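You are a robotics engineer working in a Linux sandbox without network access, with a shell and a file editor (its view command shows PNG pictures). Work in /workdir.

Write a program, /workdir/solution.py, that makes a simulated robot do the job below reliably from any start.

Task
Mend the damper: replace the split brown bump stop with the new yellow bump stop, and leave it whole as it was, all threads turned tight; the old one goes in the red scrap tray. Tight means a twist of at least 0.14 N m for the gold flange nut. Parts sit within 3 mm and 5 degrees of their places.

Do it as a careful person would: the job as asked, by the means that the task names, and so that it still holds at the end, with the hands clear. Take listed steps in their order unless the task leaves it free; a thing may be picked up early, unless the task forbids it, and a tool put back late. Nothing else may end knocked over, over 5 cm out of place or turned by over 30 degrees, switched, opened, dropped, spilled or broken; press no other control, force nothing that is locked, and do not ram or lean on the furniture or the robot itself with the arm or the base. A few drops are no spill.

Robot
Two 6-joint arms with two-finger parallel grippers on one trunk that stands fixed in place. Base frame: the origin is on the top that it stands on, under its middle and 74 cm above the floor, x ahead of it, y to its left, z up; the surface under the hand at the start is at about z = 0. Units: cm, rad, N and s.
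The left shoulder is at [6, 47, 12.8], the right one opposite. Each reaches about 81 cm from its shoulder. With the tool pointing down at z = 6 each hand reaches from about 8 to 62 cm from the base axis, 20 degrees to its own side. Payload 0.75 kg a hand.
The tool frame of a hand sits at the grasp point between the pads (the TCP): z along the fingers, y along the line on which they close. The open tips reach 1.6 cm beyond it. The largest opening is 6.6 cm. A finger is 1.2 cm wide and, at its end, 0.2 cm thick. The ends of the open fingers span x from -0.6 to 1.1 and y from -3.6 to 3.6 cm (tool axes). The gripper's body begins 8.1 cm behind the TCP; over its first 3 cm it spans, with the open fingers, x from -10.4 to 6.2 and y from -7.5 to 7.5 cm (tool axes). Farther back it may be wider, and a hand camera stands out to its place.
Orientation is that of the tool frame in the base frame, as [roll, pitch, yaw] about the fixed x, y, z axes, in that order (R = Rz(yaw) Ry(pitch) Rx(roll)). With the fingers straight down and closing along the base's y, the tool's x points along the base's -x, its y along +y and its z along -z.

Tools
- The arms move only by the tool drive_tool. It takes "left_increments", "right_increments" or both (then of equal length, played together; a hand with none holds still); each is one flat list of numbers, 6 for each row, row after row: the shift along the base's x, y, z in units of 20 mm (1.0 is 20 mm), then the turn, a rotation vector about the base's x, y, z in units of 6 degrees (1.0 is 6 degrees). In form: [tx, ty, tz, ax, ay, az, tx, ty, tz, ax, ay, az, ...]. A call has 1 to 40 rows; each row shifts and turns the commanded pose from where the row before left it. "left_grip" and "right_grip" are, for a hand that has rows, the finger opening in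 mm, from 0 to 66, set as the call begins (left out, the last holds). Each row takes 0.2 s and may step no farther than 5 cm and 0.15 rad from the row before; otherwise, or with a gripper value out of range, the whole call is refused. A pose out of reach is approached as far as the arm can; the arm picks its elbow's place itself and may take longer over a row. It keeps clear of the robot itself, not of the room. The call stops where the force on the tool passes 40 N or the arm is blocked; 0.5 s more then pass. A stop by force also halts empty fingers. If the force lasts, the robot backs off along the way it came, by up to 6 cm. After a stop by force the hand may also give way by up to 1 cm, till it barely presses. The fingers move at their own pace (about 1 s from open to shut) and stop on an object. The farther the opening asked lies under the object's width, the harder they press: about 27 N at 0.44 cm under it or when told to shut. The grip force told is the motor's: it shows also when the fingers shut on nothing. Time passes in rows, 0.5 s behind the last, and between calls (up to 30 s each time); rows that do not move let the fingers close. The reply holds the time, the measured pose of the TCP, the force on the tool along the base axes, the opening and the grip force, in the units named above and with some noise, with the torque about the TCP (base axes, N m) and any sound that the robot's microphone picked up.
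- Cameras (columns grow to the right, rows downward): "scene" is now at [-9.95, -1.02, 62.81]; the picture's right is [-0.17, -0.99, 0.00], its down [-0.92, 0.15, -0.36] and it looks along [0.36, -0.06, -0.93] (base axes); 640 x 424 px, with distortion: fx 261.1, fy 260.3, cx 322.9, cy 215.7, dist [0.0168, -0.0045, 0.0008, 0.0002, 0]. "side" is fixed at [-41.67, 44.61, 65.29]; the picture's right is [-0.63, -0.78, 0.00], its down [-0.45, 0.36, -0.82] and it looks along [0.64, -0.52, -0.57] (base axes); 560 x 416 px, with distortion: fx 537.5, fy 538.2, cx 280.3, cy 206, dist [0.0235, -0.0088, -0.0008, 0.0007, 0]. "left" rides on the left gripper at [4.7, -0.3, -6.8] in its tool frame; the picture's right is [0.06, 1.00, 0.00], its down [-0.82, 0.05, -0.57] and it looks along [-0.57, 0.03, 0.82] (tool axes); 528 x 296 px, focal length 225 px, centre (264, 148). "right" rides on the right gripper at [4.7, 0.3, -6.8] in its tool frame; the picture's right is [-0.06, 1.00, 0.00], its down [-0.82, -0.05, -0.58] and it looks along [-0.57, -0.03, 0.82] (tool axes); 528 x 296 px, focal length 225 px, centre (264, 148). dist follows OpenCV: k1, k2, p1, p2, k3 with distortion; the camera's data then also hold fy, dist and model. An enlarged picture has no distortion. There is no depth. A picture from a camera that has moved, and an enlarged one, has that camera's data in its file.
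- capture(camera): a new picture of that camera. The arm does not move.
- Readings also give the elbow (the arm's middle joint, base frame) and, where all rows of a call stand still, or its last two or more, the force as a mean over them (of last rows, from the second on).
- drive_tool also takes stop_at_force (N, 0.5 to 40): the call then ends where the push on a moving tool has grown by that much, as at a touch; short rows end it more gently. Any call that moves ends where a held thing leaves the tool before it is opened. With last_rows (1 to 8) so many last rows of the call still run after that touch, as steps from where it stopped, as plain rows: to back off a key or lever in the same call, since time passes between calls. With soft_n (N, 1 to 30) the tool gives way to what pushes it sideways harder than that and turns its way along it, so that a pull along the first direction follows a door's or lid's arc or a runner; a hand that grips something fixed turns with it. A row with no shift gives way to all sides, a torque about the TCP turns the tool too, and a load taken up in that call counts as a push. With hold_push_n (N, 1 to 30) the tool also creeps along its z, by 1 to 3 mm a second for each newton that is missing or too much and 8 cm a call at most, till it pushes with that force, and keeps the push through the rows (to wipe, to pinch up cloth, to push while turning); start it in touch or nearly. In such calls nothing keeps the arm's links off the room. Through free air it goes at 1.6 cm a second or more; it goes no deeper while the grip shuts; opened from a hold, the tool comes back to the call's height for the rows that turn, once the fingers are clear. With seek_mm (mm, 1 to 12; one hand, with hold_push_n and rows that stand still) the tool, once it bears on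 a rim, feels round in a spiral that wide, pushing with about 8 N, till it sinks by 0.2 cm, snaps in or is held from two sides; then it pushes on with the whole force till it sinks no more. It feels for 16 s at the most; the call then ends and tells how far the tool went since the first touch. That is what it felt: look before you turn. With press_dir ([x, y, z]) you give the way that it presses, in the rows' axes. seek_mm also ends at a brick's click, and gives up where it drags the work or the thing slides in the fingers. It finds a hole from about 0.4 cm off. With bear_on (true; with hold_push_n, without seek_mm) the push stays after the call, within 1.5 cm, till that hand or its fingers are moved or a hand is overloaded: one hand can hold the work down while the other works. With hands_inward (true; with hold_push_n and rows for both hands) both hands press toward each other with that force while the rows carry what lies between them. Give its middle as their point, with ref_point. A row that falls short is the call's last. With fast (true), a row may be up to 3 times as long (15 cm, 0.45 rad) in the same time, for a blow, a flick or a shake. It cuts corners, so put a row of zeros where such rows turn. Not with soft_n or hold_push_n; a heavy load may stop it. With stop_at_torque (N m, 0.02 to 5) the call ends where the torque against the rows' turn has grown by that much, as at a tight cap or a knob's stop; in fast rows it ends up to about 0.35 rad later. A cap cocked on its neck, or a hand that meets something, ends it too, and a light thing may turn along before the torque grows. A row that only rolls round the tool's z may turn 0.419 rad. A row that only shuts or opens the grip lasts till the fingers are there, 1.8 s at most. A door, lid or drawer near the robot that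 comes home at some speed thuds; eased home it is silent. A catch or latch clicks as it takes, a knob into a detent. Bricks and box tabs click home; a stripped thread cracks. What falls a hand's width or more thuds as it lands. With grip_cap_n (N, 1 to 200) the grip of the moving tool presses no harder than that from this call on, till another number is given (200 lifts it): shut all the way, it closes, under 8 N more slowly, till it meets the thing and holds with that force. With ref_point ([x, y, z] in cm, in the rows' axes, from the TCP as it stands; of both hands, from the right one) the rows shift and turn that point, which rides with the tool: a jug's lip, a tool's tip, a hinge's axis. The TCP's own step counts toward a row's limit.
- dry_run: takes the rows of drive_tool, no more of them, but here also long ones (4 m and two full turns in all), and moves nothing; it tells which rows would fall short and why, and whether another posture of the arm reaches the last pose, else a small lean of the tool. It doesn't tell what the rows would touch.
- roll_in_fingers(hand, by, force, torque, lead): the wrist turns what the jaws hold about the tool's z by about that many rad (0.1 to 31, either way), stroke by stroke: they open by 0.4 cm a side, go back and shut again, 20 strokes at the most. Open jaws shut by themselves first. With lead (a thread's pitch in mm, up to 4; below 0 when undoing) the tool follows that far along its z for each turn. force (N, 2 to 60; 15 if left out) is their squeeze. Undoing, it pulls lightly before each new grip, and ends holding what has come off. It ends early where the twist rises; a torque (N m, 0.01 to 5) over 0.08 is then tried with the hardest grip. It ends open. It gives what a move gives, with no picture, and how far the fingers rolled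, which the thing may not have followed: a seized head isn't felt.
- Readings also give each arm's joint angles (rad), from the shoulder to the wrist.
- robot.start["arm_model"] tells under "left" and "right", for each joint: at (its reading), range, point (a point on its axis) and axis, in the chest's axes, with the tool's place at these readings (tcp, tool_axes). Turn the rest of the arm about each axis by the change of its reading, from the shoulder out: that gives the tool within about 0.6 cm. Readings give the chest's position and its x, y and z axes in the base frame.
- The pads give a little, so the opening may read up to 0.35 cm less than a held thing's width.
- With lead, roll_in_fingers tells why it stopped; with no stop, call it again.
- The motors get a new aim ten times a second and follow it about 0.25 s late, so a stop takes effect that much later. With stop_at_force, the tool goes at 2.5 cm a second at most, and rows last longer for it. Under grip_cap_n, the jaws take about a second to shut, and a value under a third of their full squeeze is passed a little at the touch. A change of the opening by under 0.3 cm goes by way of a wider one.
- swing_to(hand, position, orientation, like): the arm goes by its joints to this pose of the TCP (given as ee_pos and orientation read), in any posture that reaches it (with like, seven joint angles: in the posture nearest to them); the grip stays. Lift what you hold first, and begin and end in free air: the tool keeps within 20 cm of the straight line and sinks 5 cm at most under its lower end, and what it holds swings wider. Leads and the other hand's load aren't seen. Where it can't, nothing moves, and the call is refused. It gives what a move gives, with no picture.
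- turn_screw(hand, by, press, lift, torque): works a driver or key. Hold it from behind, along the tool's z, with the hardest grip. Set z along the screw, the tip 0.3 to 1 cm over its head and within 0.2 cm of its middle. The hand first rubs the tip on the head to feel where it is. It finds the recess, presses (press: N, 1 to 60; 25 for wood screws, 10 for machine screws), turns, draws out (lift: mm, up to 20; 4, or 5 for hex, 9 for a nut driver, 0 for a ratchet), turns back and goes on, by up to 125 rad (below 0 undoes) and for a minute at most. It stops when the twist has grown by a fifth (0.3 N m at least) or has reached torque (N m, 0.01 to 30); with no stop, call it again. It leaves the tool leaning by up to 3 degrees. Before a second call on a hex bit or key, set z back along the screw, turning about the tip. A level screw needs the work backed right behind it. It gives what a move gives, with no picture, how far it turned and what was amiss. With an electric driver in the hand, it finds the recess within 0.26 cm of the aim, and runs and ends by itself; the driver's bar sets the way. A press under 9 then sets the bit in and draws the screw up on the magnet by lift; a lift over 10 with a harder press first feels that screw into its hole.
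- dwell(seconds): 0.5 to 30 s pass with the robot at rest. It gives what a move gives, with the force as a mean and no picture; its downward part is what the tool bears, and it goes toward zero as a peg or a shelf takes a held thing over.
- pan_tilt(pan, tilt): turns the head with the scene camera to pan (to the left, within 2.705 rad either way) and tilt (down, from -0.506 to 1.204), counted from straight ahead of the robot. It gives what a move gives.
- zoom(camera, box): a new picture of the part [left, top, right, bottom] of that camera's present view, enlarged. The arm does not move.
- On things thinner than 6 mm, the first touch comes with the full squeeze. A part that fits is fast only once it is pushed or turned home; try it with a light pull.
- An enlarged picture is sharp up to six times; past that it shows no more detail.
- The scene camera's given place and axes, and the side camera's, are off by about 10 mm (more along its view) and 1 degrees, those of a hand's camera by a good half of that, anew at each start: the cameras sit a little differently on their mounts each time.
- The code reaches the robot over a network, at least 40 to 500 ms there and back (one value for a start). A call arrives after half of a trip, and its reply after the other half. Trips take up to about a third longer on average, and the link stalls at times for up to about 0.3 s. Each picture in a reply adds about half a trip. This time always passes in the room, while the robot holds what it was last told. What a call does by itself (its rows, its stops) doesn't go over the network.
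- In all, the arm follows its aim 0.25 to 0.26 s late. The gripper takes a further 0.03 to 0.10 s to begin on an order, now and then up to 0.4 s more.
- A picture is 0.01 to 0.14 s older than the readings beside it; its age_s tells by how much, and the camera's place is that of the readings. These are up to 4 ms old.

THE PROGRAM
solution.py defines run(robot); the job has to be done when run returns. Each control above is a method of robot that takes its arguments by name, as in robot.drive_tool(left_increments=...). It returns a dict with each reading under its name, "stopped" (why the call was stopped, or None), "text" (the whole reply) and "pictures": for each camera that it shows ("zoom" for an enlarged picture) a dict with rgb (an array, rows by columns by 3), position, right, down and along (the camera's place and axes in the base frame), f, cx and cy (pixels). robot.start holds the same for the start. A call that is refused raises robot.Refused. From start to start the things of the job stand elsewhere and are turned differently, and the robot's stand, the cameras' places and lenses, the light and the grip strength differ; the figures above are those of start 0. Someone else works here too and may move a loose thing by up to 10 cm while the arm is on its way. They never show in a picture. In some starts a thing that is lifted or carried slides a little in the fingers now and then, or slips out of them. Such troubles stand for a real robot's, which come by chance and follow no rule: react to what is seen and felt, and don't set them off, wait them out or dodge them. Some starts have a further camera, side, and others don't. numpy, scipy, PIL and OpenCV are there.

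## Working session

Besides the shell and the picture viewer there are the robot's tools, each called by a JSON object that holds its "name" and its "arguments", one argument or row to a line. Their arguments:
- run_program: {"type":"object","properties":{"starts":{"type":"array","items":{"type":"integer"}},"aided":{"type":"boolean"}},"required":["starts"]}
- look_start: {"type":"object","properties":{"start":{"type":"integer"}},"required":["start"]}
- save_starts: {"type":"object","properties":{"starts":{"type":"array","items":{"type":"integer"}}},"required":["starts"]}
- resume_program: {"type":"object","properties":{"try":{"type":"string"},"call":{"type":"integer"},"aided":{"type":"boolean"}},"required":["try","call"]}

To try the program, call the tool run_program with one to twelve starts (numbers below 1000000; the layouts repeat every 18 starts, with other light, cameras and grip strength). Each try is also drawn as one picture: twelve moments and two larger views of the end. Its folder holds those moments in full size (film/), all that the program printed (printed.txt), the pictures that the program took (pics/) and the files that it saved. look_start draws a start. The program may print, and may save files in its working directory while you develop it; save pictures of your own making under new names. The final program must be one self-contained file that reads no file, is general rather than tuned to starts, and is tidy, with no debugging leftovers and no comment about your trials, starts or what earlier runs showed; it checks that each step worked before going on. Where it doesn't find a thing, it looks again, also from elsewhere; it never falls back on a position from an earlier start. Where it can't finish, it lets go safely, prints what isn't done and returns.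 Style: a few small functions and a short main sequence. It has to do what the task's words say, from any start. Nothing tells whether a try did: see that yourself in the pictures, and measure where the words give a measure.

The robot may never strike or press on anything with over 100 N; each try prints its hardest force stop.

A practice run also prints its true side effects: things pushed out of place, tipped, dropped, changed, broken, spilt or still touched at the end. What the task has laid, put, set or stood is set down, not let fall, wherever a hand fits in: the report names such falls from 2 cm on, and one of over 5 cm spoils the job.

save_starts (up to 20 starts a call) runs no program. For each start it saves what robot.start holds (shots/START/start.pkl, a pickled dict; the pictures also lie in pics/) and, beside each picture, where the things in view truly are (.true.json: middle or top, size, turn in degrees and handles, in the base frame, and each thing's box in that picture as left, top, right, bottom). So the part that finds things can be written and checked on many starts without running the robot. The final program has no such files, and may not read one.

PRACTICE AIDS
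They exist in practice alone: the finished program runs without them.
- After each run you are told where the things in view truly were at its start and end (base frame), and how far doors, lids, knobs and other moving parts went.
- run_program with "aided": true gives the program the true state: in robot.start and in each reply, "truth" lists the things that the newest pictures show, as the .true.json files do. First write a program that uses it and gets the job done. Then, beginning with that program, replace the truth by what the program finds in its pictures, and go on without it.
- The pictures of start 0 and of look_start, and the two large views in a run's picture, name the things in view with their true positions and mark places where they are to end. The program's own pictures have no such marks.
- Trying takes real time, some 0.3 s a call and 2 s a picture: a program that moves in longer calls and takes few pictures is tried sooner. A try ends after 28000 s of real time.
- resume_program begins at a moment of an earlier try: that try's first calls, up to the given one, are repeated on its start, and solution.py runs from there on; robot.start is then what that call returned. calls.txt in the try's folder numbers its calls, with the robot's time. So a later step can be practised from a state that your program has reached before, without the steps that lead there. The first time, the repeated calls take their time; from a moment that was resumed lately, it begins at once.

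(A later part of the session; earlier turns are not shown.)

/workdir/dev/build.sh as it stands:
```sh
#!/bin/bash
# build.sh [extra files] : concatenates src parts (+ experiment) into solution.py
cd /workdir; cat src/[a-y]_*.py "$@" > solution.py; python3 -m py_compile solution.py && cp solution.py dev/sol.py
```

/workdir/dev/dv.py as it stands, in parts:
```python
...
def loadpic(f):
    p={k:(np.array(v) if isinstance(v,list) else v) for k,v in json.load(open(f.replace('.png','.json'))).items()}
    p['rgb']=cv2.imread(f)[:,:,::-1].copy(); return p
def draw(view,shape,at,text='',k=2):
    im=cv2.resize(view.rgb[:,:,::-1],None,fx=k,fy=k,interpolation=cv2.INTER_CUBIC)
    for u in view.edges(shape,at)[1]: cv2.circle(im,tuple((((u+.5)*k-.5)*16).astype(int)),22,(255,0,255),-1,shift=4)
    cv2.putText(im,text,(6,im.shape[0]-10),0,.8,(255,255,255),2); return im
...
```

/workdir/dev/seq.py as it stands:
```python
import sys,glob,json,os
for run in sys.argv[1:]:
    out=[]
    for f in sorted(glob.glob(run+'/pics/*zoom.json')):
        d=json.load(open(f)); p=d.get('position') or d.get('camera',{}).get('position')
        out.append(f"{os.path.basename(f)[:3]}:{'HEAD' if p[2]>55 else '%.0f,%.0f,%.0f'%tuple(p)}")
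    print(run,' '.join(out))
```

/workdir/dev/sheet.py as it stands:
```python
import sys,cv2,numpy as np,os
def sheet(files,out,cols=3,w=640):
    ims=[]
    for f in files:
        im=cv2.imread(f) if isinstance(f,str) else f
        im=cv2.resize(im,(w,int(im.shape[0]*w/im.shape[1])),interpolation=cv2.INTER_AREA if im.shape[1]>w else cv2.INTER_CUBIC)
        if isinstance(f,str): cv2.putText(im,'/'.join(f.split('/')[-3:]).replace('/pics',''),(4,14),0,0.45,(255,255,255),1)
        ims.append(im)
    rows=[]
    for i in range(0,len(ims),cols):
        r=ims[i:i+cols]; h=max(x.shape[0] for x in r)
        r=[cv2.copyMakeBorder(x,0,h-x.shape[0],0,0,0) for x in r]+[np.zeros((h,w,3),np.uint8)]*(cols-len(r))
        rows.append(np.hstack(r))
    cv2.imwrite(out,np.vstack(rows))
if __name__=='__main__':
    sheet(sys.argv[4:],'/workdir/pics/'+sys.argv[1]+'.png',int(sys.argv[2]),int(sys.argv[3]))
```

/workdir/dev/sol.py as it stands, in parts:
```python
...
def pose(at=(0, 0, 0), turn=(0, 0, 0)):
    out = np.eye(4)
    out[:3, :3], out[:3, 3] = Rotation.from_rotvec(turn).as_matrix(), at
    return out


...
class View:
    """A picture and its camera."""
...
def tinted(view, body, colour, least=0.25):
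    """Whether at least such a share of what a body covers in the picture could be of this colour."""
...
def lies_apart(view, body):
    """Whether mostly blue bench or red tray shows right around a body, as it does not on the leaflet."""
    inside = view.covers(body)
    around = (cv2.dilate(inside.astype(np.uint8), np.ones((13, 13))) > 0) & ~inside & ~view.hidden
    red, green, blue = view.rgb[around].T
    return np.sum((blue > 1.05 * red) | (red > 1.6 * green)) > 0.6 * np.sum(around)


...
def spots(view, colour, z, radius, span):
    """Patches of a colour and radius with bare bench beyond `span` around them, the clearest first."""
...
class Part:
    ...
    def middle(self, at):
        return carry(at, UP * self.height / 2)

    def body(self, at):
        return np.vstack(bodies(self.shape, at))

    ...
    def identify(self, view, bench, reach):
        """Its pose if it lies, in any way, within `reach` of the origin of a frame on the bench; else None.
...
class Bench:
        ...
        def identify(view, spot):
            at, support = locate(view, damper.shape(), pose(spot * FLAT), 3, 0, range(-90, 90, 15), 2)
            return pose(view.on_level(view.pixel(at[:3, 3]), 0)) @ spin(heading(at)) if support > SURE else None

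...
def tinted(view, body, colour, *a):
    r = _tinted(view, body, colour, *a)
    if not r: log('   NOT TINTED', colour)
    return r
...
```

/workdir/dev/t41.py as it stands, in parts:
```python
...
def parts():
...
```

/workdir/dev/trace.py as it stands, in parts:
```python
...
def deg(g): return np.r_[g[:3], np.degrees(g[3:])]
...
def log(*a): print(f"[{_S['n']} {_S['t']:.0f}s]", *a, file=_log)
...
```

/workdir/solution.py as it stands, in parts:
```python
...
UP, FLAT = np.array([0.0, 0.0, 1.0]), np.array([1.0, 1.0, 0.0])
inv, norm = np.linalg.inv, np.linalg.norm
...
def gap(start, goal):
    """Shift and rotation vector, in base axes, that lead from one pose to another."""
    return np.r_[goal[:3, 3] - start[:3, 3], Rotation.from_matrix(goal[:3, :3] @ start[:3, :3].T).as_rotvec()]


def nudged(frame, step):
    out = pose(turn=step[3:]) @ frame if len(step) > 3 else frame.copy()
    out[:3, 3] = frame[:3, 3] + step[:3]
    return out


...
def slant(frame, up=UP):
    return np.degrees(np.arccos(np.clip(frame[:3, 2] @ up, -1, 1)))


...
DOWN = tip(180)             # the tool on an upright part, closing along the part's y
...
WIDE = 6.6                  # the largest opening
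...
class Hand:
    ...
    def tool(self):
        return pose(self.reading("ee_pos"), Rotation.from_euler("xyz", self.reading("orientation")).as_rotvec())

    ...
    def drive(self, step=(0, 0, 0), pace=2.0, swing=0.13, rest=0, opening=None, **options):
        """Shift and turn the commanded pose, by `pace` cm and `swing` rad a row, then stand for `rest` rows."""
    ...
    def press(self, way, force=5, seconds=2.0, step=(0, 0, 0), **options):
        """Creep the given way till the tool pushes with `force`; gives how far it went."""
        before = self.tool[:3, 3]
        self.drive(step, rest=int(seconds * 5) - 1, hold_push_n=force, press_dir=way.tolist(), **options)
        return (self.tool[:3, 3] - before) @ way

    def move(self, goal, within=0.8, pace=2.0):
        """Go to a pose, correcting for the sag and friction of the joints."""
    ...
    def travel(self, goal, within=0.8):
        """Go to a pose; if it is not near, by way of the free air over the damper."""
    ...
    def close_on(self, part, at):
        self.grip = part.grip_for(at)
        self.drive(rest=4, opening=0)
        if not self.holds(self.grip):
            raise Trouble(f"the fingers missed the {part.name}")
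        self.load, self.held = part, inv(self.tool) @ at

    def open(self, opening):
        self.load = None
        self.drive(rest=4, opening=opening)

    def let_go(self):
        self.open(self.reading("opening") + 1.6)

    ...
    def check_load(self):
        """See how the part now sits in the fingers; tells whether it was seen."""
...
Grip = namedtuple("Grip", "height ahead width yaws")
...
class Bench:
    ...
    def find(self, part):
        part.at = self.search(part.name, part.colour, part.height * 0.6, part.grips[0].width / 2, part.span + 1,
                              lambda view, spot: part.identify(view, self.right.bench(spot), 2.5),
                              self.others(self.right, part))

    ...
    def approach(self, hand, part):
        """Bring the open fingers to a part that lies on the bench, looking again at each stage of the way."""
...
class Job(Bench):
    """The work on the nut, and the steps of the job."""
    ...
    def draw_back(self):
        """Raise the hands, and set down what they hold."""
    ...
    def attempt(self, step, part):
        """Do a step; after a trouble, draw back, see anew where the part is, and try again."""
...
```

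```bash
cd /workdir; grep -n "STATE\|carry\|close_on\|survey\|TROUBLE\|STOP\|choose_rest\|SOUND\|RESULT" runs/043_start114/trace.txt | cut -c1-230 | head -70; ls runs/043_start114 | grep carry | tr '\n' ' '
```

```text
1:[4 438s] === STATE {'yellow': ([23.0, -10.0, 4.6], 13.0, 0), 'mount': ([11.7, -29.1, 1.2], -62.0, 180), 'nut': ([8.8, -16.2, 0.6], 150.0, 0), 'brown': ([24.0, 13.4, 3.2], -62.0, 0)}
29:[29 472s]    survey right mount   [ 12.27 -28.32   2.41] h29 s178 {'yellow': ([23.0, -10.0, 4.6], 13.0, 0), 'mount': ([11.7, -29.1, 1.2], -62.0, 180), 'nut': ([8.8, -16.2, 0.6], 150.0, 0), 'brown': ([24.0, 13.4, 3.2], -62.0, 0)
34:[37 484s]    close_on mount  5.13 33.1 [  -0.18   -0.04   -0.25 -110.54  110.38  -29.44]
35:[38 486s] STOP stopped in row 3 (right hand): the held thing left the tool; the commanded pose is now the measured one [26.97, 23.19, 26.81] [11.8, -28.59, 8.06]
36:[38 486s]    carry [0. 0. 6. 0. 0. 0.] [ 11.8  -28.59   8.06] h119 s30 0.0 17.1 ([12.9, -29.3, 1.2], -74.0, 180)
38:[39 486s] TROUBLE in fetch right mount the mount slipped out of the fingers
39:[39 486s] TROUBLE in refit mount the mount slipped out of the fingers
61:[56 524s]    survey right mount   [ 13.52 -28.66   2.36] h16 s178 {'yellow': ([23.0, -10.0, 4.6], 13.0, 0), 'mount': ([12.9, -29.3, 1.2], -74.0, 180), 'nut': ([8.8, -16.2, 0.6], 150.0, 0), 'brown': ([24.0, 13.4, 3.2], -62.0, 0)
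66:[68 540s]    close_on mount  5.13 32.7 [  -0.2    -0.06   -0.31 -110.48  110.06  -30.01]
67:[69 541s]    carry [0. 0. 6. 0. 0. 0.] [ 13.01 -28.49   8.3 ] h105 s30 4.79 0.1 ([16.9, -28.0, 1.4], -73.0, 177)
69:[70 541s] TROUBLE in fetch right mount the mount slipped out of the fingers
70:[70 541s] TROUBLE in refit mount the mount slipped out of the fingers
72:[71 543s] STOP stopped in row 1 (right hand): the held thing left the tool; the commanded pose is now the measured one [26.97, 23.19, 26.8] [12.95, -28.36, 8.49]
93:[87 577s]    survey right mount   [ 17.64 -27.33   2.41] h18 s178 {'yellow': ([23.0, -10.0, 4.6], 13.0, 0), 'mount': ([17.0, -28.0, 1.2], -73.0, 180), 'nut': ([8.8, -16.2, 0.6], 150.0, 0), 'brown': ([24.0, 13.4, 3.2], -62.0, 0)
98:[99 593s]    close_on mount  5.14 32.8 [  -0.35   -0.08   -0.44 -107.19  107.44  -33.84]
99:[100 594s]    carry [0. 0. 6. 0. 0. 0.] [ 17.04 -27.01   8.09] h107 s35 5.14 32.2 ([16.9, -28.0, 6.7], -73.0, 179)
103:[102 594s]    choose_rest right  [  4.98 -24.     5.59] h90 s82 tool [  5.22 -24.08   6.11  94.01  -0.04 153.46]
104:[103 598s] STOP stopped in row 7 (right hand): the held thing left the tool; the commanded pose is now the measured one [26.97, 23.18, 26.8] [17.07, -26.61, 18.81]
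105:[103 598s]    carry [ 0.    0.   12.46  0.    0.    0.  ] [ 17.07 -26.61  18.81] h107 s34 0.0 16.4 ([25.5, -25.0, 1.2], -68.0, 0)
107:[104 598s] TROUBLE in set_down right  the mount slipped out of the fingers
108:[104 598s] TROUBLE in fetch right mount the mount slipped out of the fingers
109:[104 598s] TROUBLE in refit mount the mount slipped out of the fingers
127:[120 630s]    survey right mount   [ 26.15 -25.09  -0.05] h22 s2 {'yellow': ([23.0, -10.0, 4.6], 13.0, 0), 'mount': ([25.5, -25.0, 1.2], -68.0, 0), 'nut': ([8.8, -16.2, 0.6], 150.0, 0), 'brown': ([24.0, 13.4, 3.2], -62.0, 0)}
132:[128 640s]    close_on mount  4.74 32.8 [-0.03 -0.03 -2.53 -0.18  0.16 -0.15]
134:[129 643s]    carry [ 0.    0.   14.66  0.    0.    0.  ] [ 25.66 -24.98  16.17] h23 s2 4.74 32.5 ([25.3, -25.2, 14.9], -67.0, 2)
136:[131 646s]    carry [-2.22 15.21  0.9   0.04 -0.02 -0.4 ] [23.48 -9.9  17.2 ] h-0 s3 4.74 32.3 ([23.3, -10.2, 15.8], -90.0, 0)
141:[135 649s]    carry [-0.03  0.04 -2.66  0.01  0.03  0.01] [23.46 -9.62 15.12] h-0 s2 4.74 33.0 ([23.3, -9.9, 13.8], -90.0, 1)
143:[137 651s]    carry [-0.01 -0.24 -0.58 -0.    0.01  0.01] [23.46 -9.84 14.6 ] h0 s2 4.74 33.0 ([23.3, -10.1, 13.3], -90.0, 1)
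148:[141 654s]    carry [-0.16 -0.    0.01  0.   -0.    0.  ] [23.42 -9.89 14.29] h0 s2 4.74 32.6 ([23.2, -10.2, 13.0], -90.0, 1)
150:[143 656s]    carry [-0.12  0.05  0.32  0.   -0.01  0.  ] [23.35 -9.9  14.27] h0 s2 4.74 33.1 ([23.1, -10.2, 12.9], -90.0, 1)
152:[145 658s]    carry [-0.05  0.06  0.34  0.   -0.   -0.  ] [23.24 -9.84 14.27] h0 s2 4.74 32.3 ([23.0, -10.2, 12.9], -90.0, 1)
154:[147 659s]    carry [ 0.06 -0.    0.34  0.   -0.   -0.  ] [23.23 -9.88 14.3 ] h0 s2 4.74 32.6 ([23.0, -10.2, 13.0], -90.0, 1)
156:[149 661s]    carry [ 0.07  0.04  0.31  0.01 -0.   -0.  ] [23.22 -9.94 14.42] h0 s2 4.74 32.6 ([23.0, -10.3, 13.1], -90.0, 1)
158:[151 663s]    carry [ 0.08  0.1   0.19  0.01 -0.   -0.  ] [23.37 -9.82 14.74] h0 s2 4.74 32.6 ([23.2, -10.2, 13.4], -90.0, 1)
160:[153 664s]    carry [-0.07 -0.02 -0.13  0.    0.    0.  ] [23.27 -9.71 14.79] h0 s2 4.74 32.6 ([23.1, -10.0, 13.4], -90.0, 1)
165:[157 667s]    carry [ 0.04 -0.2  -0.27 -0.   -0.    0.  ] [23.32 -9.68 14.76] h0 s2 4.74 32.3 ([23.1, -10.0, 13.4], -90.0, 1)
167:[159 669s]    carry [-0.01 -0.23 -0.24 -0.01  0.    0.  ] [23.29 -9.98 14.38] h0 s2 4.74 32.7 ([23.1, -10.3, 13.0], -90.0, 1)
169:[161 671s]    carry [ 0.02  0.07  0.14 -0.    0.   -0.  ] [23.25 -9.98 14.38] h0 s2 4.74 32.9 ([23.0, -10.3, 13.1], -90.0, 1)
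171:[163 672s]    carry [ 0.06  0.07  0.14  0.   -0.   -0.  ] [ 23.31 -10.05  14.53] h0 s2 4.74 31.8 ([23.1, -10.4, 13.2], -90.0, 1)
173:[165 674s]    carry [ 0.    0.14 -0.01  0.   -0.   -0.  ] [ 23.33 -10.    14.63] h-0 s2 4.74 32.4 ([23.1, -10.3, 13.3], -90.0, 1)
175:[167 676s]    carry [-0.02  0.09 -0.11 -0.   -0.    0.  ] [23.45 -9.9  14.87] h0 s2 4.74 32.9 ([23.3, -10.2, 13.5], -90.0, 1)
177:[169 677s]    carry [-0.14 -0.01 -0.35 -0.    0.    0.  ] [23.32 -9.71 14.81] h0 s3 4.74 32.7 ([23.1, -10.0, 13.4], -90.0, 1)
182:[173 680s]    carry [-0.03 -0.14 -0.23 -0.01  0.01 -0.01] [23.24 -9.87 14.58] h-0 s2 4.74 32.7 ([23.1, -10.2, 13.2], -90.0, 1)
187:[177 685s]    carry [ 0.01  0.04  0.   -0.01  0.    0.  ] [23.16 -9.75 12.71] h-0 s2 4.74 32.4 ([23.0, -10.1, 11.4], -90.0, 1)
191:[180 689s]    carry [ 0.04 -0.04  0.   -0.01  0.    0.  ] [23.12 -9.71 10.55] h0 s2 4.74 32.8 ([23.0, -10.0, 9.2], -90.0, 1)
195:[183 692s]    carry [ 0.07 -0.07  0.   -0.01  0.   -0.  ] [23.12 -9.71 10.55] h0 s2 4.74 32.3 ([23.0, -10.0, 9.2], -90.0, 1)
204:[192 703s] === RESULT True {'yellow': ([23.0, -10.0, 4.6], 13.0, 0), 'mount': ([23.0, -10.0, 9.2], -90.0, 0), 'nut': ([8.8, -16.2, 0.6], 150.0, 0), 'brown': ([24.0, 13.4, 3.2], -62.0, 0)}
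carry_039.jpg carry_070.jpg carry_101.jpg carry_104.jpg carry_130.jpg carry_132.jpg carry_136.jpg carry_138.jpg carry_142.jpg carry_144.jpg carry_146.jpg carry_148.jpg carry_150.jpg carry_152.jpg carry_154.jpg carry_158.jpg carry_160.jpg carry_162.jpg carry_164.jpg carry_166.jpg carry_168.jpg carry_170.jpg carry_174.jpg carry_178.jpg carry_181.jpg carry_184.jpg 
```

```bash
cd /workdir && R=runs/043_start114; grep -n "fit" $R/trace.txt | sed -n 14,50p | cut -c1-120; sed -n 29,40p $R/trace.txt | cut -c1-200;  sed -n 93,107p $R/trace.txt | cut -c1-200; python3 dev/sheet.py a 2 800 $R/carry_039.jpg $R/carry_070.jpg $R/carry_101.jpg $R/carry_104.jpg
```

```text
20:[25 459s]    fit13 mount 0.94 [ 12.57 -29.19   2.42] h-152 s179
26:[29 472s]    fit14 mount 0.28 [ 12.86 -27.95  -1.51] h-146 s2
27:[29 472s]    fit15 mount 0.45 [ 11.96 -28.53   2.13] h-76 s96
28:[29 472s]    fit16 mount 0.97 [ 12.27 -28.32   2.41] h29 s178
31:[31 476s]    fit17 mount 0.95 [-0.02  0.02  0.03  0.19  0.04 -0.01]
32:[33 478s]    fit18 mount 0.96 [-0.19 -0.05 -0.04  0.12 -0.02  0.17]
33:[35 480s]    fit19 mount 0.92 [-0.15 -0.08  0.01  0.21  0.04  0.21]
39:[39 486s] TROUBLE in refit mount the mount slipped out of the fingers
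41:[47 504s]    fit20 mount 0.29 [-0.14 -0.33 -2.34 -1.86 -0.12 47.73]
42:[47 504s]    fit21 mount 0.25 [  0.72   0.06   2.06   3.28  -0.14 -90.39]
43:[47 504s]    fit22 mount 0.24 [  0.9    0.11   0.44   3.01  -0.14 -90.46]
44:[49 509s]    fit23 mount 0.52 [-0.69 -0.76  0.86  0.11  0.05 -1.09]
45:[49 509s]    fit24 mount 0.55 [ -0.63  -0.76  -0.62   0.42  -0.16 -10.19]
46:[49 509s]    fit25 mount 0.52 [-0.58 -0.76 -2.14  0.09  0.07 -1.09]
48:[49 509s] > refit mount
50:[52 513s]    fit26 mount 0.31 [ 15.38 -31.18  -3.32] h17 s3
51:[52 513s]    fit27 mount 0.31 [ 15.51 -27.17  -1.32] h105 s95
52:[52 513s]    fit28 mount 0.95 [ 13.73 -29.39   2.4 ] h-165 s179
58:[56 524s]    fit29 mount 0.54 [ 13.55 -28.68   1.52] h-164 s2
59:[56 524s]    fit30 mount 0.31 [ 11.35 -26.75   4.15] h102 s97
60:[56 524s]    fit31 mount 0.97 [ 13.52 -28.66   2.36] h16 s178
63:[58 527s]    fit32 mount 0.95 [-0.08  0.03  0.01  0.18  0.05  0.15]
64:[60 529s]    fit33 mount 0.95 [-0.15 -0.09  0.02  0.19 -0.02  0.2 ]
65:[62 531s]    fit34 mount 0.94 [-0.14  0.01 -0.02  0.14  0.07  0.21]
70:[70 541s] TROUBLE in refit mount the mount slipped out of the fingers
73:[78 558s]    fit35 mount 0.38 [-1.88  0.07  0.91 -0.16  0.05 -0.2 ]
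74:[78 558s]    fit36 mount 0.30 [ 0.79 -0.52  1.95 -2.99 -0.23 81.71]
75:[78 558s]    fit37 mount 0.26 [ 1.25 -0.7   0.14 -2.76  0.19 80.07]
76:[80 562s]    fit38 mount 0.56 [-0.78 -0.76  0.83  0.22 -0.11 -9.52]
77:[80 562s]    fit39 mount 0.57 [-0.73 -0.76 -0.67  0.21 -0.09 -9.56]
78:[80 562s]    fit40 mount 0.42 [-0.68 -0.76 -2.15 -2.88 -0.04 79.45]
80:[80 562s] > refit mount
82:[83 567s]    fit41 mount 0.55 [ 17.76 -27.9    1.95] h17 s1
83:[83 567s]    fit42 mount 0.41 [ 16.69 -23.03   7.92] h113 s97
84:[83 567s]    fit43 mount 0.96 [ 17.92 -28.09   2.28] h-163 s178
90:[87 577s]    fit44 mount 0.54 [ 17.67 -27.34   1.49] h-162 s2
91:[87 577s]    fit45 mount 0.36 [ 19.   -27.54   4.  ] h-43 s98
[29 472s]    survey right mount   [ 12.27 -28.32   2.41] h29 s178 {'yellow': ([23.0, -10.0, 4.6], 13.0, 0), 'mount': ([11.7, -29.1, 1.2], -62.0, 180), 'nut': ([8.8, -16.2, 0.6], 150.0, 0), 'brown': ([
[29 472s]    choose_grasp right mount  [ 12.1  -28.02   2.62 -32.18  15.91 115.72] 282
[31 476s]    fit17 mount 0.95 [-0.02  0.02  0.03  0.19  0.04 -0.01]
[33 478s]    fit18 mount 0.96 [-0.19 -0.05 -0.04  0.12 -0.02  0.17]
[35 480s]    fit19 mount 0.92 [-0.15 -0.08  0.01  0.21  0.04  0.21]
[37 484s]    close_on mount  5.13 33.1 [  -0.18   -0.04   -0.25 -110.54  110.38  -29.44]
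[38 486s] STOP stopped in row 3 (right hand): the held thing left the tool; the commanded pose is now the measured one [26.97, 23.19, 26.81] [11.8, -28.59, 8.06]
[38 486s]    carry [0. 0. 6. 0. 0. 0.] [ 11.8  -28.59   8.06] h119 s30 0.0 17.1 ([12.9, -29.3, 1.2], -74.0, 180)
[39 486s]        ([12.9, -29.3, 1.2], -74.0, 180)
[39 486s] TROUBLE in fetch right mount the mount slipped out of the fingers
[39 486s] TROUBLE in refit mount the mount slipped out of the fingers
[39 486s] > draw_back 
[87 577s]    survey right mount   [ 17.64 -27.33   2.41] h18 s178 {'yellow': ([23.0, -10.0, 4.6], 13.0, 0), 'mount': ([17.0, -28.0, 1.2], -73.0, 180), 'nut': ([8.8, -16.2, 0.6], 150.0, 0), 'brown': ([
[87 577s]    choose_grasp right mount  [ 17.51 -26.95   2.59 -33.8   21.64 103.69] 283
[89 580s]    fit47 mount 0.96 [-0.04  0.01  0.02  0.11 -0.04  0.06]
[91 582s]    fit48 mount 0.96 [-0.15 -0.05 -0.04  0.08 -0.06  0.23]
[93 584s]    fit49 mount 0.96 [-0.12 -0.02  0.03  0.14 -0.04  0.09]
[99 593s]    close_on mount  5.14 32.8 [  -0.35   -0.08   -0.44 -107.19  107.44  -33.84]
[100 594s]    carry [0. 0. 6. 0. 0. 0.] [ 17.04 -27.01   8.09] h107 s35 5.14 32.2 ([16.9, -28.0, 6.7], -73.0, 179)
[101 594s]        ([16.9, -27.9, 6.7], -73.0, 179)
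[102 594s]    free_spot right [  4.   -24.     0.05]
[102 594s] > set_down right 
[102 594s]    choose_rest right  [  4.98 -24.     5.59] h90 s82 tool [  5.22 -24.08   6.11  94.01  -0.04 153.46]
[103 598s] STOP stopped in row 7 (right hand): the held thing left the tool; the commanded pose is now the measured one [26.97, 23.18, 26.8] [17.07, -26.61, 18.81]
[103 598s]    carry [ 0.    0.   12.46  0.    0.    0.  ] [ 17.07 -26.61  18.81] h107 s34 0.0 16.4 ([25.5, -25.0, 1.2], -68.0, 0)
[104 598s]        ([25.5, -25.0, 1.2], -68.0, 0)
[104 598s] TROUBLE in set_down right  the mount slipped out of the fingers
```

View /workdir/pics/a.png

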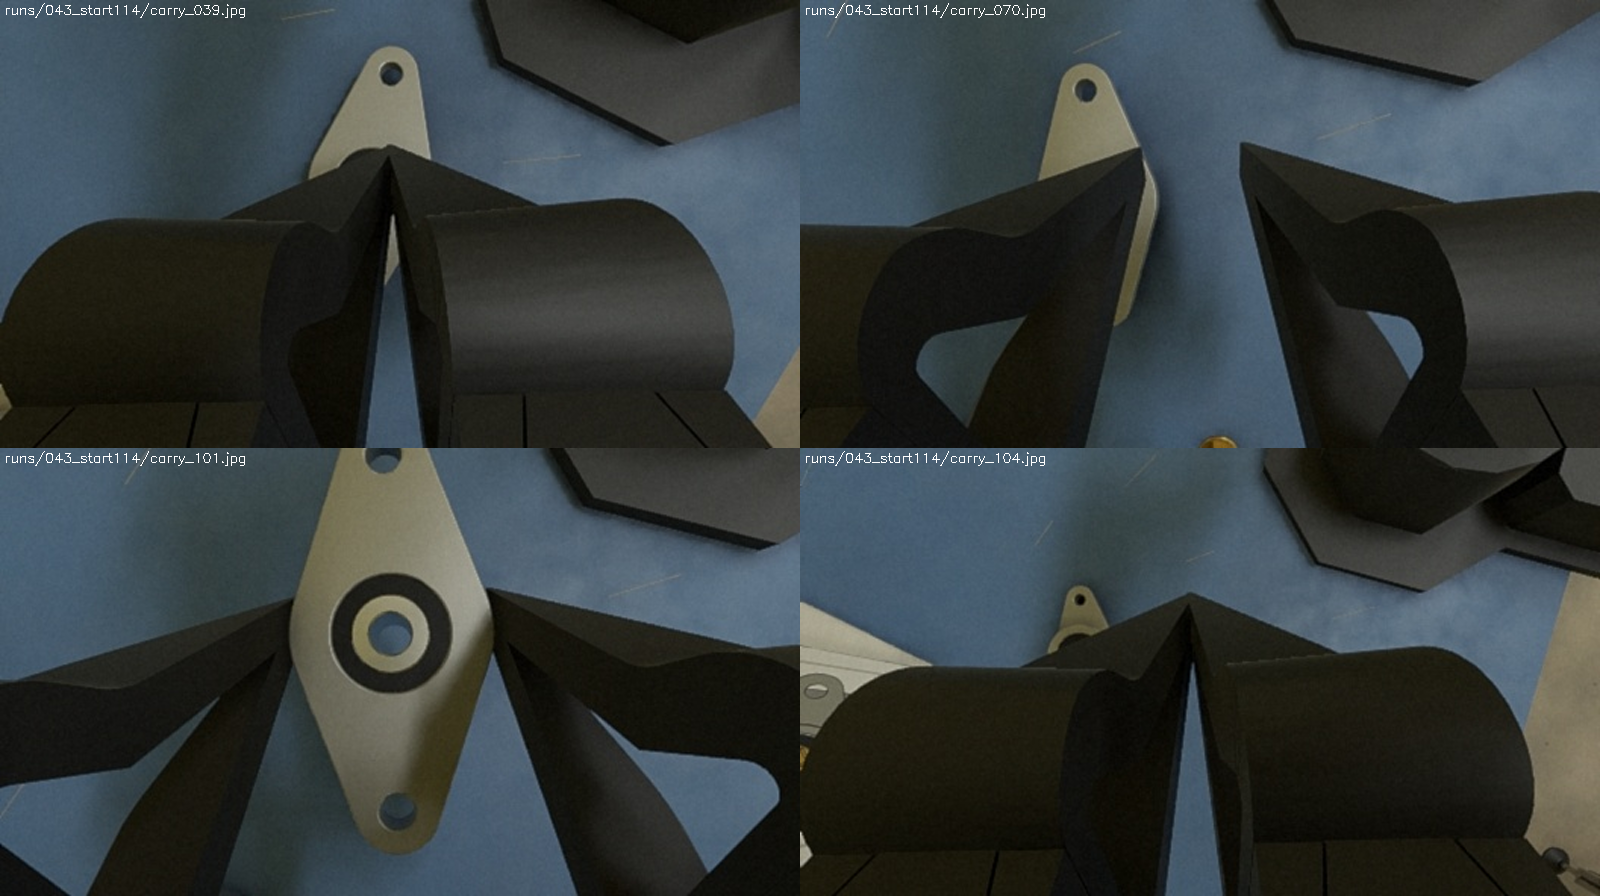

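```bash
cd /workdir && cat > dev/e26.py <<'EOF'

# ---- experiment: variants of the grip on the upside-down mount
def _run(robot):
    start = dict(robot.dwell(seconds=.5)); start['pictures'] = {c: robot.capture(camera=c)['pictures'][c] for c in ('scene', 'left', 'right')}
    robot.start = start
    job = Job(robot); job.damper.parts = [job.new]
    job.attempt(job.look_around, job.nut)
    hand, m = job.right, job.mount
    variants = dict(deep=(-0.1, 200), light=(0.7, 12), now=(0.7, 200))
    for k in range(15):
        name = list(variants)[k % 3]; ahead, cap = variants[name]
        m.grips[180] = Grip(0.4, ahead, 5.2, (90, 270))
        try:
            if m.at is None: hand.open(WIDE); job.find(m)
            job.approach(hand, m); s = slant(m.at)
            hand.drive(grip_cap_n=cap); hand.drive(rest=6, opening=0); hand.close_on(m, m.at); at = m.at; m.at = None; low = hand.tool
        except Trouble as e:
            print(k, name, 'no grip', e); m.at = None; hand.open(WIDE); hand.drive(UP * 8); continue
        try:
            to = nudged(low, np.clip(np.array([18, -25, 0]) - low[:3, 3], -3, 3) * FLAT)
            hand.travel(nudged(low, UP * 6)); hand.move(nudged(to, UP * 6 + [2, 0, 0])); hand.move(nudged(to, UP * 6 - [2, 0, 0])); hand.move(nudged(to, UP * 6))
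            hand.check_load(); res = ('held', deg(gap(inv(low) @ at, hand.held)))
            hand.move(nudged(to, UP * 1.5), 0.4)
            for _ in range(4):
                if hand.press(-UP) < 0.1: break
            m.at = hand.tool @ hand.held; hand.let_go(); hand.drive(hand.tool[:3, 2] * -6)
        except Trouble as e:
            res = ('LOST', round(hand.tool[2, 3] - low[2, 3], 1)); hand.open(WIDE); hand.drive(UP * 6)
        print(k, name, f's{s:.0f} lean {slant(low @ DOWN):.0f}', low[:3, 3], *res); log('=== CYCLE', k, name, *res)
    hand.drive(grip_cap_n=200); job.draw_back()
EOF
dev/build.sh dev/trace.py dev/e26.py
```

```text
(no output)
```

{"name": "resume_program", "arguments": {
  "try": "042_start114",
  "call": 260
}}

```text
start 114: the program ran to its end; ended at 1109 s after 430 calls; force stops 0; side effects: none; picture: runs/044_start114/film.png
truly, at the start (base frame, cm): yellow bump stop middle [26.8, -18.0, 2.8], turned -48.0 degrees; top mount middle [23.0, -10.0, 9.2], turned -90.0 degrees; gold flange nut middle [23.0, -10.0, 10.9], turned -90.0 degrees; split brown bump stop middle [23.0, -10.0, 4.6], turned -90.0 degrees; scrap top [24.5, 14.0, 0.4], turned -90.0 degrees; red scrap tray middle [24.5, 14.0, 1.8], turned -90.0 degrees; leaflet middle [49.1, -1.8, 13.3], turned -100.0 degrees
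truly, at the end (base frame, cm): yellow bump stop middle [23.0, -10.0, 4.6], turned 13.0 degrees; top mount middle [18.4, -24.2, 1.2], turned -61.0 degrees; gold flange nut middle [8.8, -16.2, 0.6], turned 150.0 degrees; split brown bump stop middle [24.0, 13.4, 3.2], turned -62.0 degrees; scrap top [24.6, 13.9, 0.4], turned -90.0 degrees; red scrap tray middle [24.6, 13.9, 1.8], turned -90.0 degrees; leaflet middle [49.1, -1.8, 13.3], turned -100.0 degrees; carton of spacers middle [55.5, 42.0, 2.1], turned -83.0 degrees
0 deep s177 lean 30 [ 11.95 -28.6    1.86] held [ 0.02 -0.01  0.06 -0.24 -0.41 -0.11]
1 light s178 lean 30 [ 14.99 -25.23   2.49] held [-0.03 -0.04  0.03 -0.19 -0.19 -0.03]
2 now s178 lean 30 [ 18.16 -24.77   2.53] held [-0.   -0.13  0.06 -0.06 -0.32 -0.21]
3 deep s177 lean 30 [ 18.36 -25.11   1.83] held [-0.01  0.07  0.01  0.08 -0.49 -0.21]
4 light s178 lean 43 [ 17.57 -25.89   1.85] held [-0.13 -0.11 -0.11 -0.01  0.09  0.45]
5 now s178 lean 39 [ 18.31 -24.96   2.05] held [-0.12 -0.01  0.05 -0.35 -0.35 -0.31]
6 deep s178 lean 34 [ 17.83 -24.44   1.54] held [-0.1  -0.01  0.   -0.05 -0.16  0.06]
7 light s178 lean 33 [ 18.29 -25.34   2.29] held [-0.04 -0.12  0.   -0.08 -0.2  -0.15]
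8 now s178 lean 34 [ 17.85 -24.81   2.12] held [-0.13  0.15 -0.02  0.12 -0.25 -0.19]
9 deep s178 lean 39 [ 18.26 -24.4    1.45] held [-0.09 -0.2   0.01 -0.28 -0.36 -0.24]
10 light s178 lean 39 [ 18.28 -25.3    1.96] held [-0.09 -0.03  0.04 -0.05 -0.36  0.04]
11 now s178 lean 38 [ 18.2  -24.97   2.07] held [-0.05 -0.15 -0.04 -0.04 -0.11  0.08]
12 deep s178 lean 39 [ 18.14 -24.12   1.44] held [-0.06 -0.19  0.05 -0.2  -0.32 -0.32]
13 light s178 lean 38 [ 18.27 -25.35   1.88] held [-0.13  0.04  0.04 -0.18 -0.31 -0.3 ]
14 now s178 lean 38 [ 18.27 -24.87   2.23] held [-0.1  -0.11 -0.06  0.15 -0.11 -0.38]
```

```bash
cd /workdir; dev/build.sh; cat dev/dv.py | head -40; cat runs/042_start114/pics/392_zoom.json; echo; grep -v "drive_tool$\|zoom$" runs/042_start120/calls.txt | head; python3 dev/seq.py runs/042_start120 | fold -w 200
```

```text
import sys; sys.path.insert(0,'/workdir/dev')
from sol import *
import pickle, json, glob, time
from sheet import sheet
np.set_printoptions(precision=3,suppress=True,linewidth=170)
def loadpic(f):
    p={k:(np.array(v) if isinstance(v,list) else v) for k,v in json.load(open(f.replace('.png','.json'))).items()}
    p['rgb']=cv2.imread(f)[:,:,::-1].copy(); return p
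def draw(view,shape,at,text='',k=2):
    im=cv2.resize(view.rgb[:,:,::-1],None,fx=k,fy=k,interpolation=cv2.INTER_CUBIC)
    for u in view.edges(shape,at)[1]: cv2.circle(im,tuple((((u+.5)*k-.5)*16).astype(int)),22,(255,0,255),-1,shift=4)
    cv2.putText(im,text,(6,im.shape[0]-10),0,.8,(255,255,255),2); return im
def deg(g): return np.r_[g[:3],np.degrees(g[3:])]
{"position": [-7.32, -0.16, 65.27], "right": [-0.0184, -0.9998, 0.0], "down": [-0.7647, 0.0141, -0.6443], "along": [0.6442, -0.0119, -0.7648], "f": 1190.5, "cx": -271.3, "cy": -377.9, "age_s": 0.043}
runs/042_start120 004:22,23,33 007:22,-23,33 008:HEAD 010:HEAD 013:17,-9,29 016:15,-9,29 019:HEAD 020:HEAD 021:HEAD 022:HEAD 027:18,-9,26 030:18,-9,23 031:18,-9,22 041:21,-5,20 048:21,-6,20 059:21,-5,
20 070:21,-5,20 081:21,-5,20 091:21,-5,20 102:21,-5,20 112:21,-5,20 123:21,-5,21 129:HEAD 134:22,-21,18 136:22,-21,12 144:22,-21,14 148:16,-9,26 149:16,-9,26 150:16,-9,26 153:18,-9,23 155:18,-9,20 163
:HEAD 167:21,-36,18 170:21,-35,13 178:21,-36,15 185:13,1,22 187:13,-0,22 189:17,-3,16 191:18,-5,14 200:18,15,19 203:18,14,18 207:18,14,13 213:16,14,15 217:HEAD 221:2,-15,21 223:3,-16,20 225:3,-16,17 2
27:2,-16,13 233:18,-10,27 234:18,-10,27 237:18,-9,24 238:18,-9,24 240:18,-10,21 243:18,-9,19 245:18,-9,16 247:18,-9,14 249:18,-9,13 251:18,-9,13 258:15,-9,23 259:15,-9,23 263:21,-36,19 265:21,-35,18 2
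68:21,-35,14 270:21,-35,11 275:18,-9,24 276:18,-9,24 279:18,-9,21 280:18,-9,21 285:18,-9,22 286:18,-9,22 289:18,-9,22 290:18,-9,22 293:18,-9,21 294:18,-9,21 296:18,-9,20 298:18,-9,18 300:18,-9,17 307:
15,-9,23 308:15,-9,23 312:22,-21,18 314:22,-21,17 316:22,-21,14 318:22,-21,11 325:18,-9,24 326:18,-9,24 331:26,-6,21 332:26,-6,21 335:26,-6,21 336:26,-6,21 338:26,-7,21 340:26,-7,20 343:26,-6,20 350:2
7,-9,20 364:27,-9,20 373:27,-9,20 385:27,-9,20 394:27,-9,20 405:27,-9,20 413:27,-9,20 430:15,-9,22 431:15,-9,22
```

View /workdir/runs/042_start120/film.png

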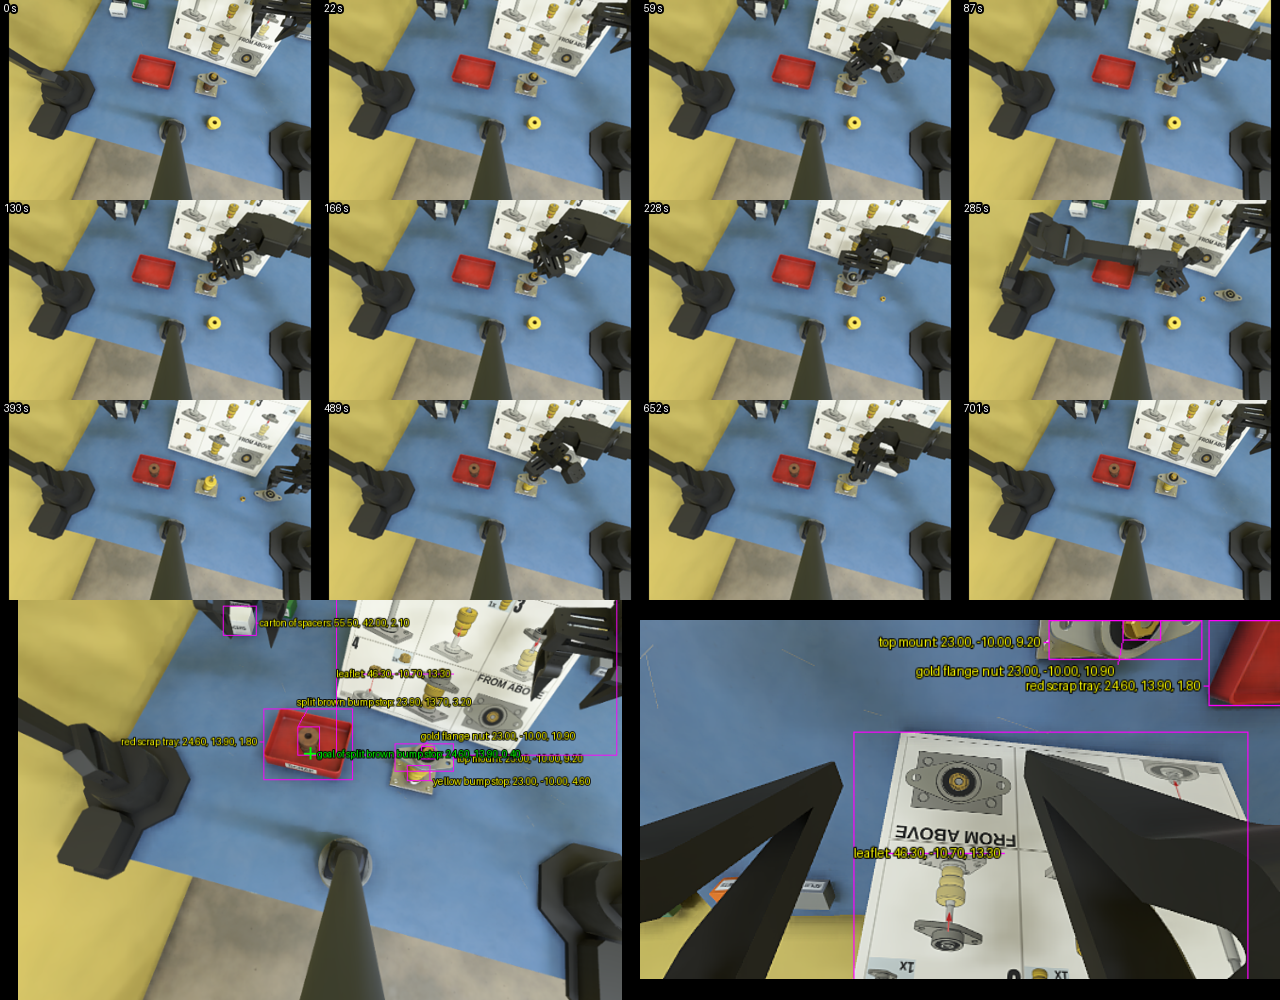

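```bash
cd /workdir && cat > dev/t44.py <<'EOF'
from dv import *
import sol
from t41 import parts
P=parts(); m=P['mount']
v=View(loadpic('runs/042_start114/pics/390_zoom.png'))
S=spots(v,'pale',m.height*.6,2.4,m.span+1); print(S)
v=View(loadpic('runs/042_start114/pics/392_zoom.png'))
ims=[]
r0=sol.refine
def rf(view,shape,at,*a,**k):
    at,s=r0(view,shape,at,*a,**k); print(round(s,2),m.middle(at),round(slant(at)),'tinted',tinted(view,m.body(at),'pale'),'apart',lies_apart(view,m.body(at))); ims.append(draw(view,shape,at,f'{s:.2f}',1)); return at,s
sol.refine=rf
for s in S:
    if abs(s[1]+33)<6:
        print(s, m.identify(v,pose(s*FLAT),2.5) is not None)
cv2.imwrite('pics/a.png',np.hstack(ims))
EOF
cd dev && cd .. && PYTHONPATH=$PYTHONPATH:dev python3 dev/t44.py; dev/build.sh dev/trace.py
```

```text
[array([21.5 , -9.75,  1.44]), array([21.25, -5.25,  1.44]), array([ 37.75, -16.25,   1.44]), array([  7.5 , -30.  ,   1.44]), array([43.5 , 18.25,  1.44])]
0.54 [  8.45 -31.28   1.75] 1 tinted True apart False
0.34 [ 10.19 -31.48  -0.55] 96 tinted True apart False
0.92 [  8.41 -31.19   0.27] 179 tinted True apart False
[  7.5  -30.     1.44] False
```

View /workdir/pics/a.png

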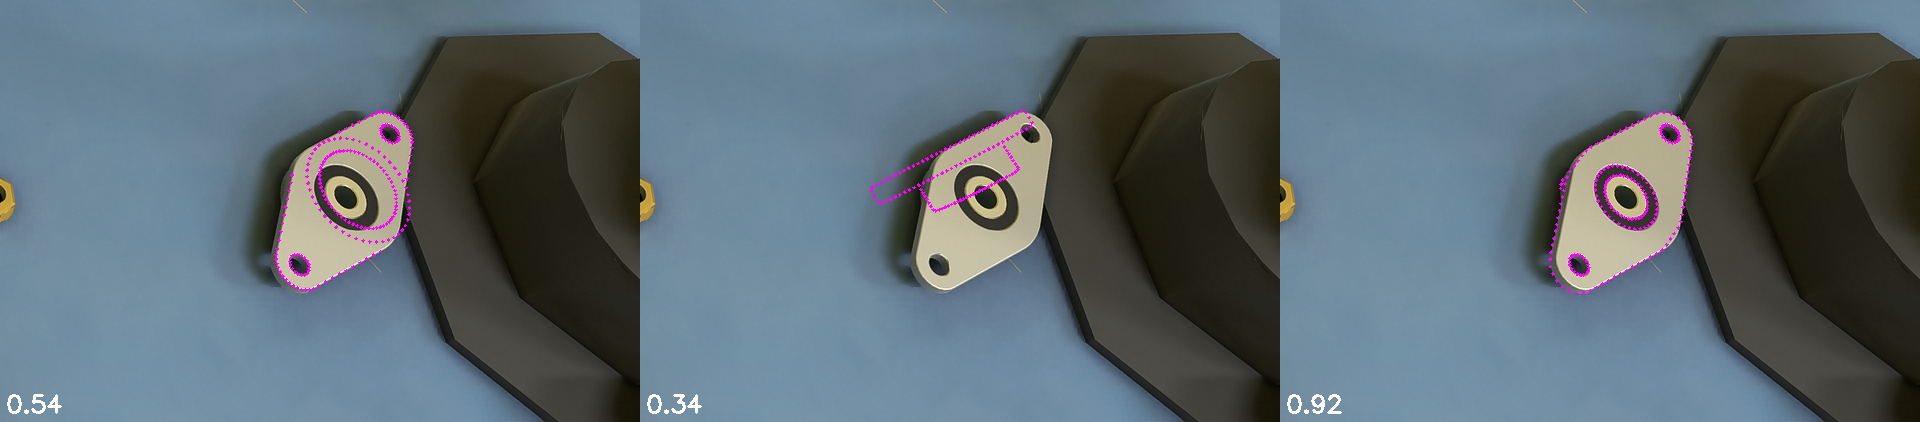

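{"name": "run_program", "arguments": {
  "starts": [120]
}}

```text
start 120: the program ran to its end; ended at 700 s after 380 calls; force stops 0; side effects: none; picture: runs/045_start120/film.png
truly, at the start (base frame, cm): yellow bump stop middle [7.2, -14.2, 2.8], turned 28.0 degrees; top mount middle [23.0, -10.0, 9.2], turned -90.0 degrees; gold flange nut middle [23.0, -10.0, 10.9], turned -90.0 degrees; split brown bump stop middle [23.0, -10.0, 4.6], turned -90.0 degrees; scrap top [24.5, 14.0, 0.4], turned -90.0 degrees; leaflet middle [46.3, -10.7, 13.3], turned -98.0 degrees; carton of spacers middle [55.5, 42.0, 2.1], turned -83.0 degrees; carton of gaiters middle [64.0, 44.0, 1.5], turned -87.0 degrees; carton of bushes middle [64.5, 33.0, 1.8], turned -92.0 degrees; red scrap tray middle [24.5, 14.0, 1.8], turned -90.0 degrees
truly, at the end (base frame, cm): yellow bump stop middle [23.0, -10.0, 4.6], turned 56.0 degrees; top mount middle [23.0, -10.0, 9.2], turned -91.0 degrees; gold flange nut middle [23.0, -10.0, 10.9], turned 127.0 degrees; split brown bump stop middle [24.1, 13.7, 3.2], turned -49.0 degrees; scrap top [24.6, 13.9, 0.4], turned -90.0 degrees; red scrap tray middle [24.6, 13.9, 1.8], turned -90.0 degrees; leaflet middle [46.3, -10.7, 13.3], turned -98.0 degrees; carton of spacers middle [55.5, 42.0, 2.1], turned -83.0 degrees
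```

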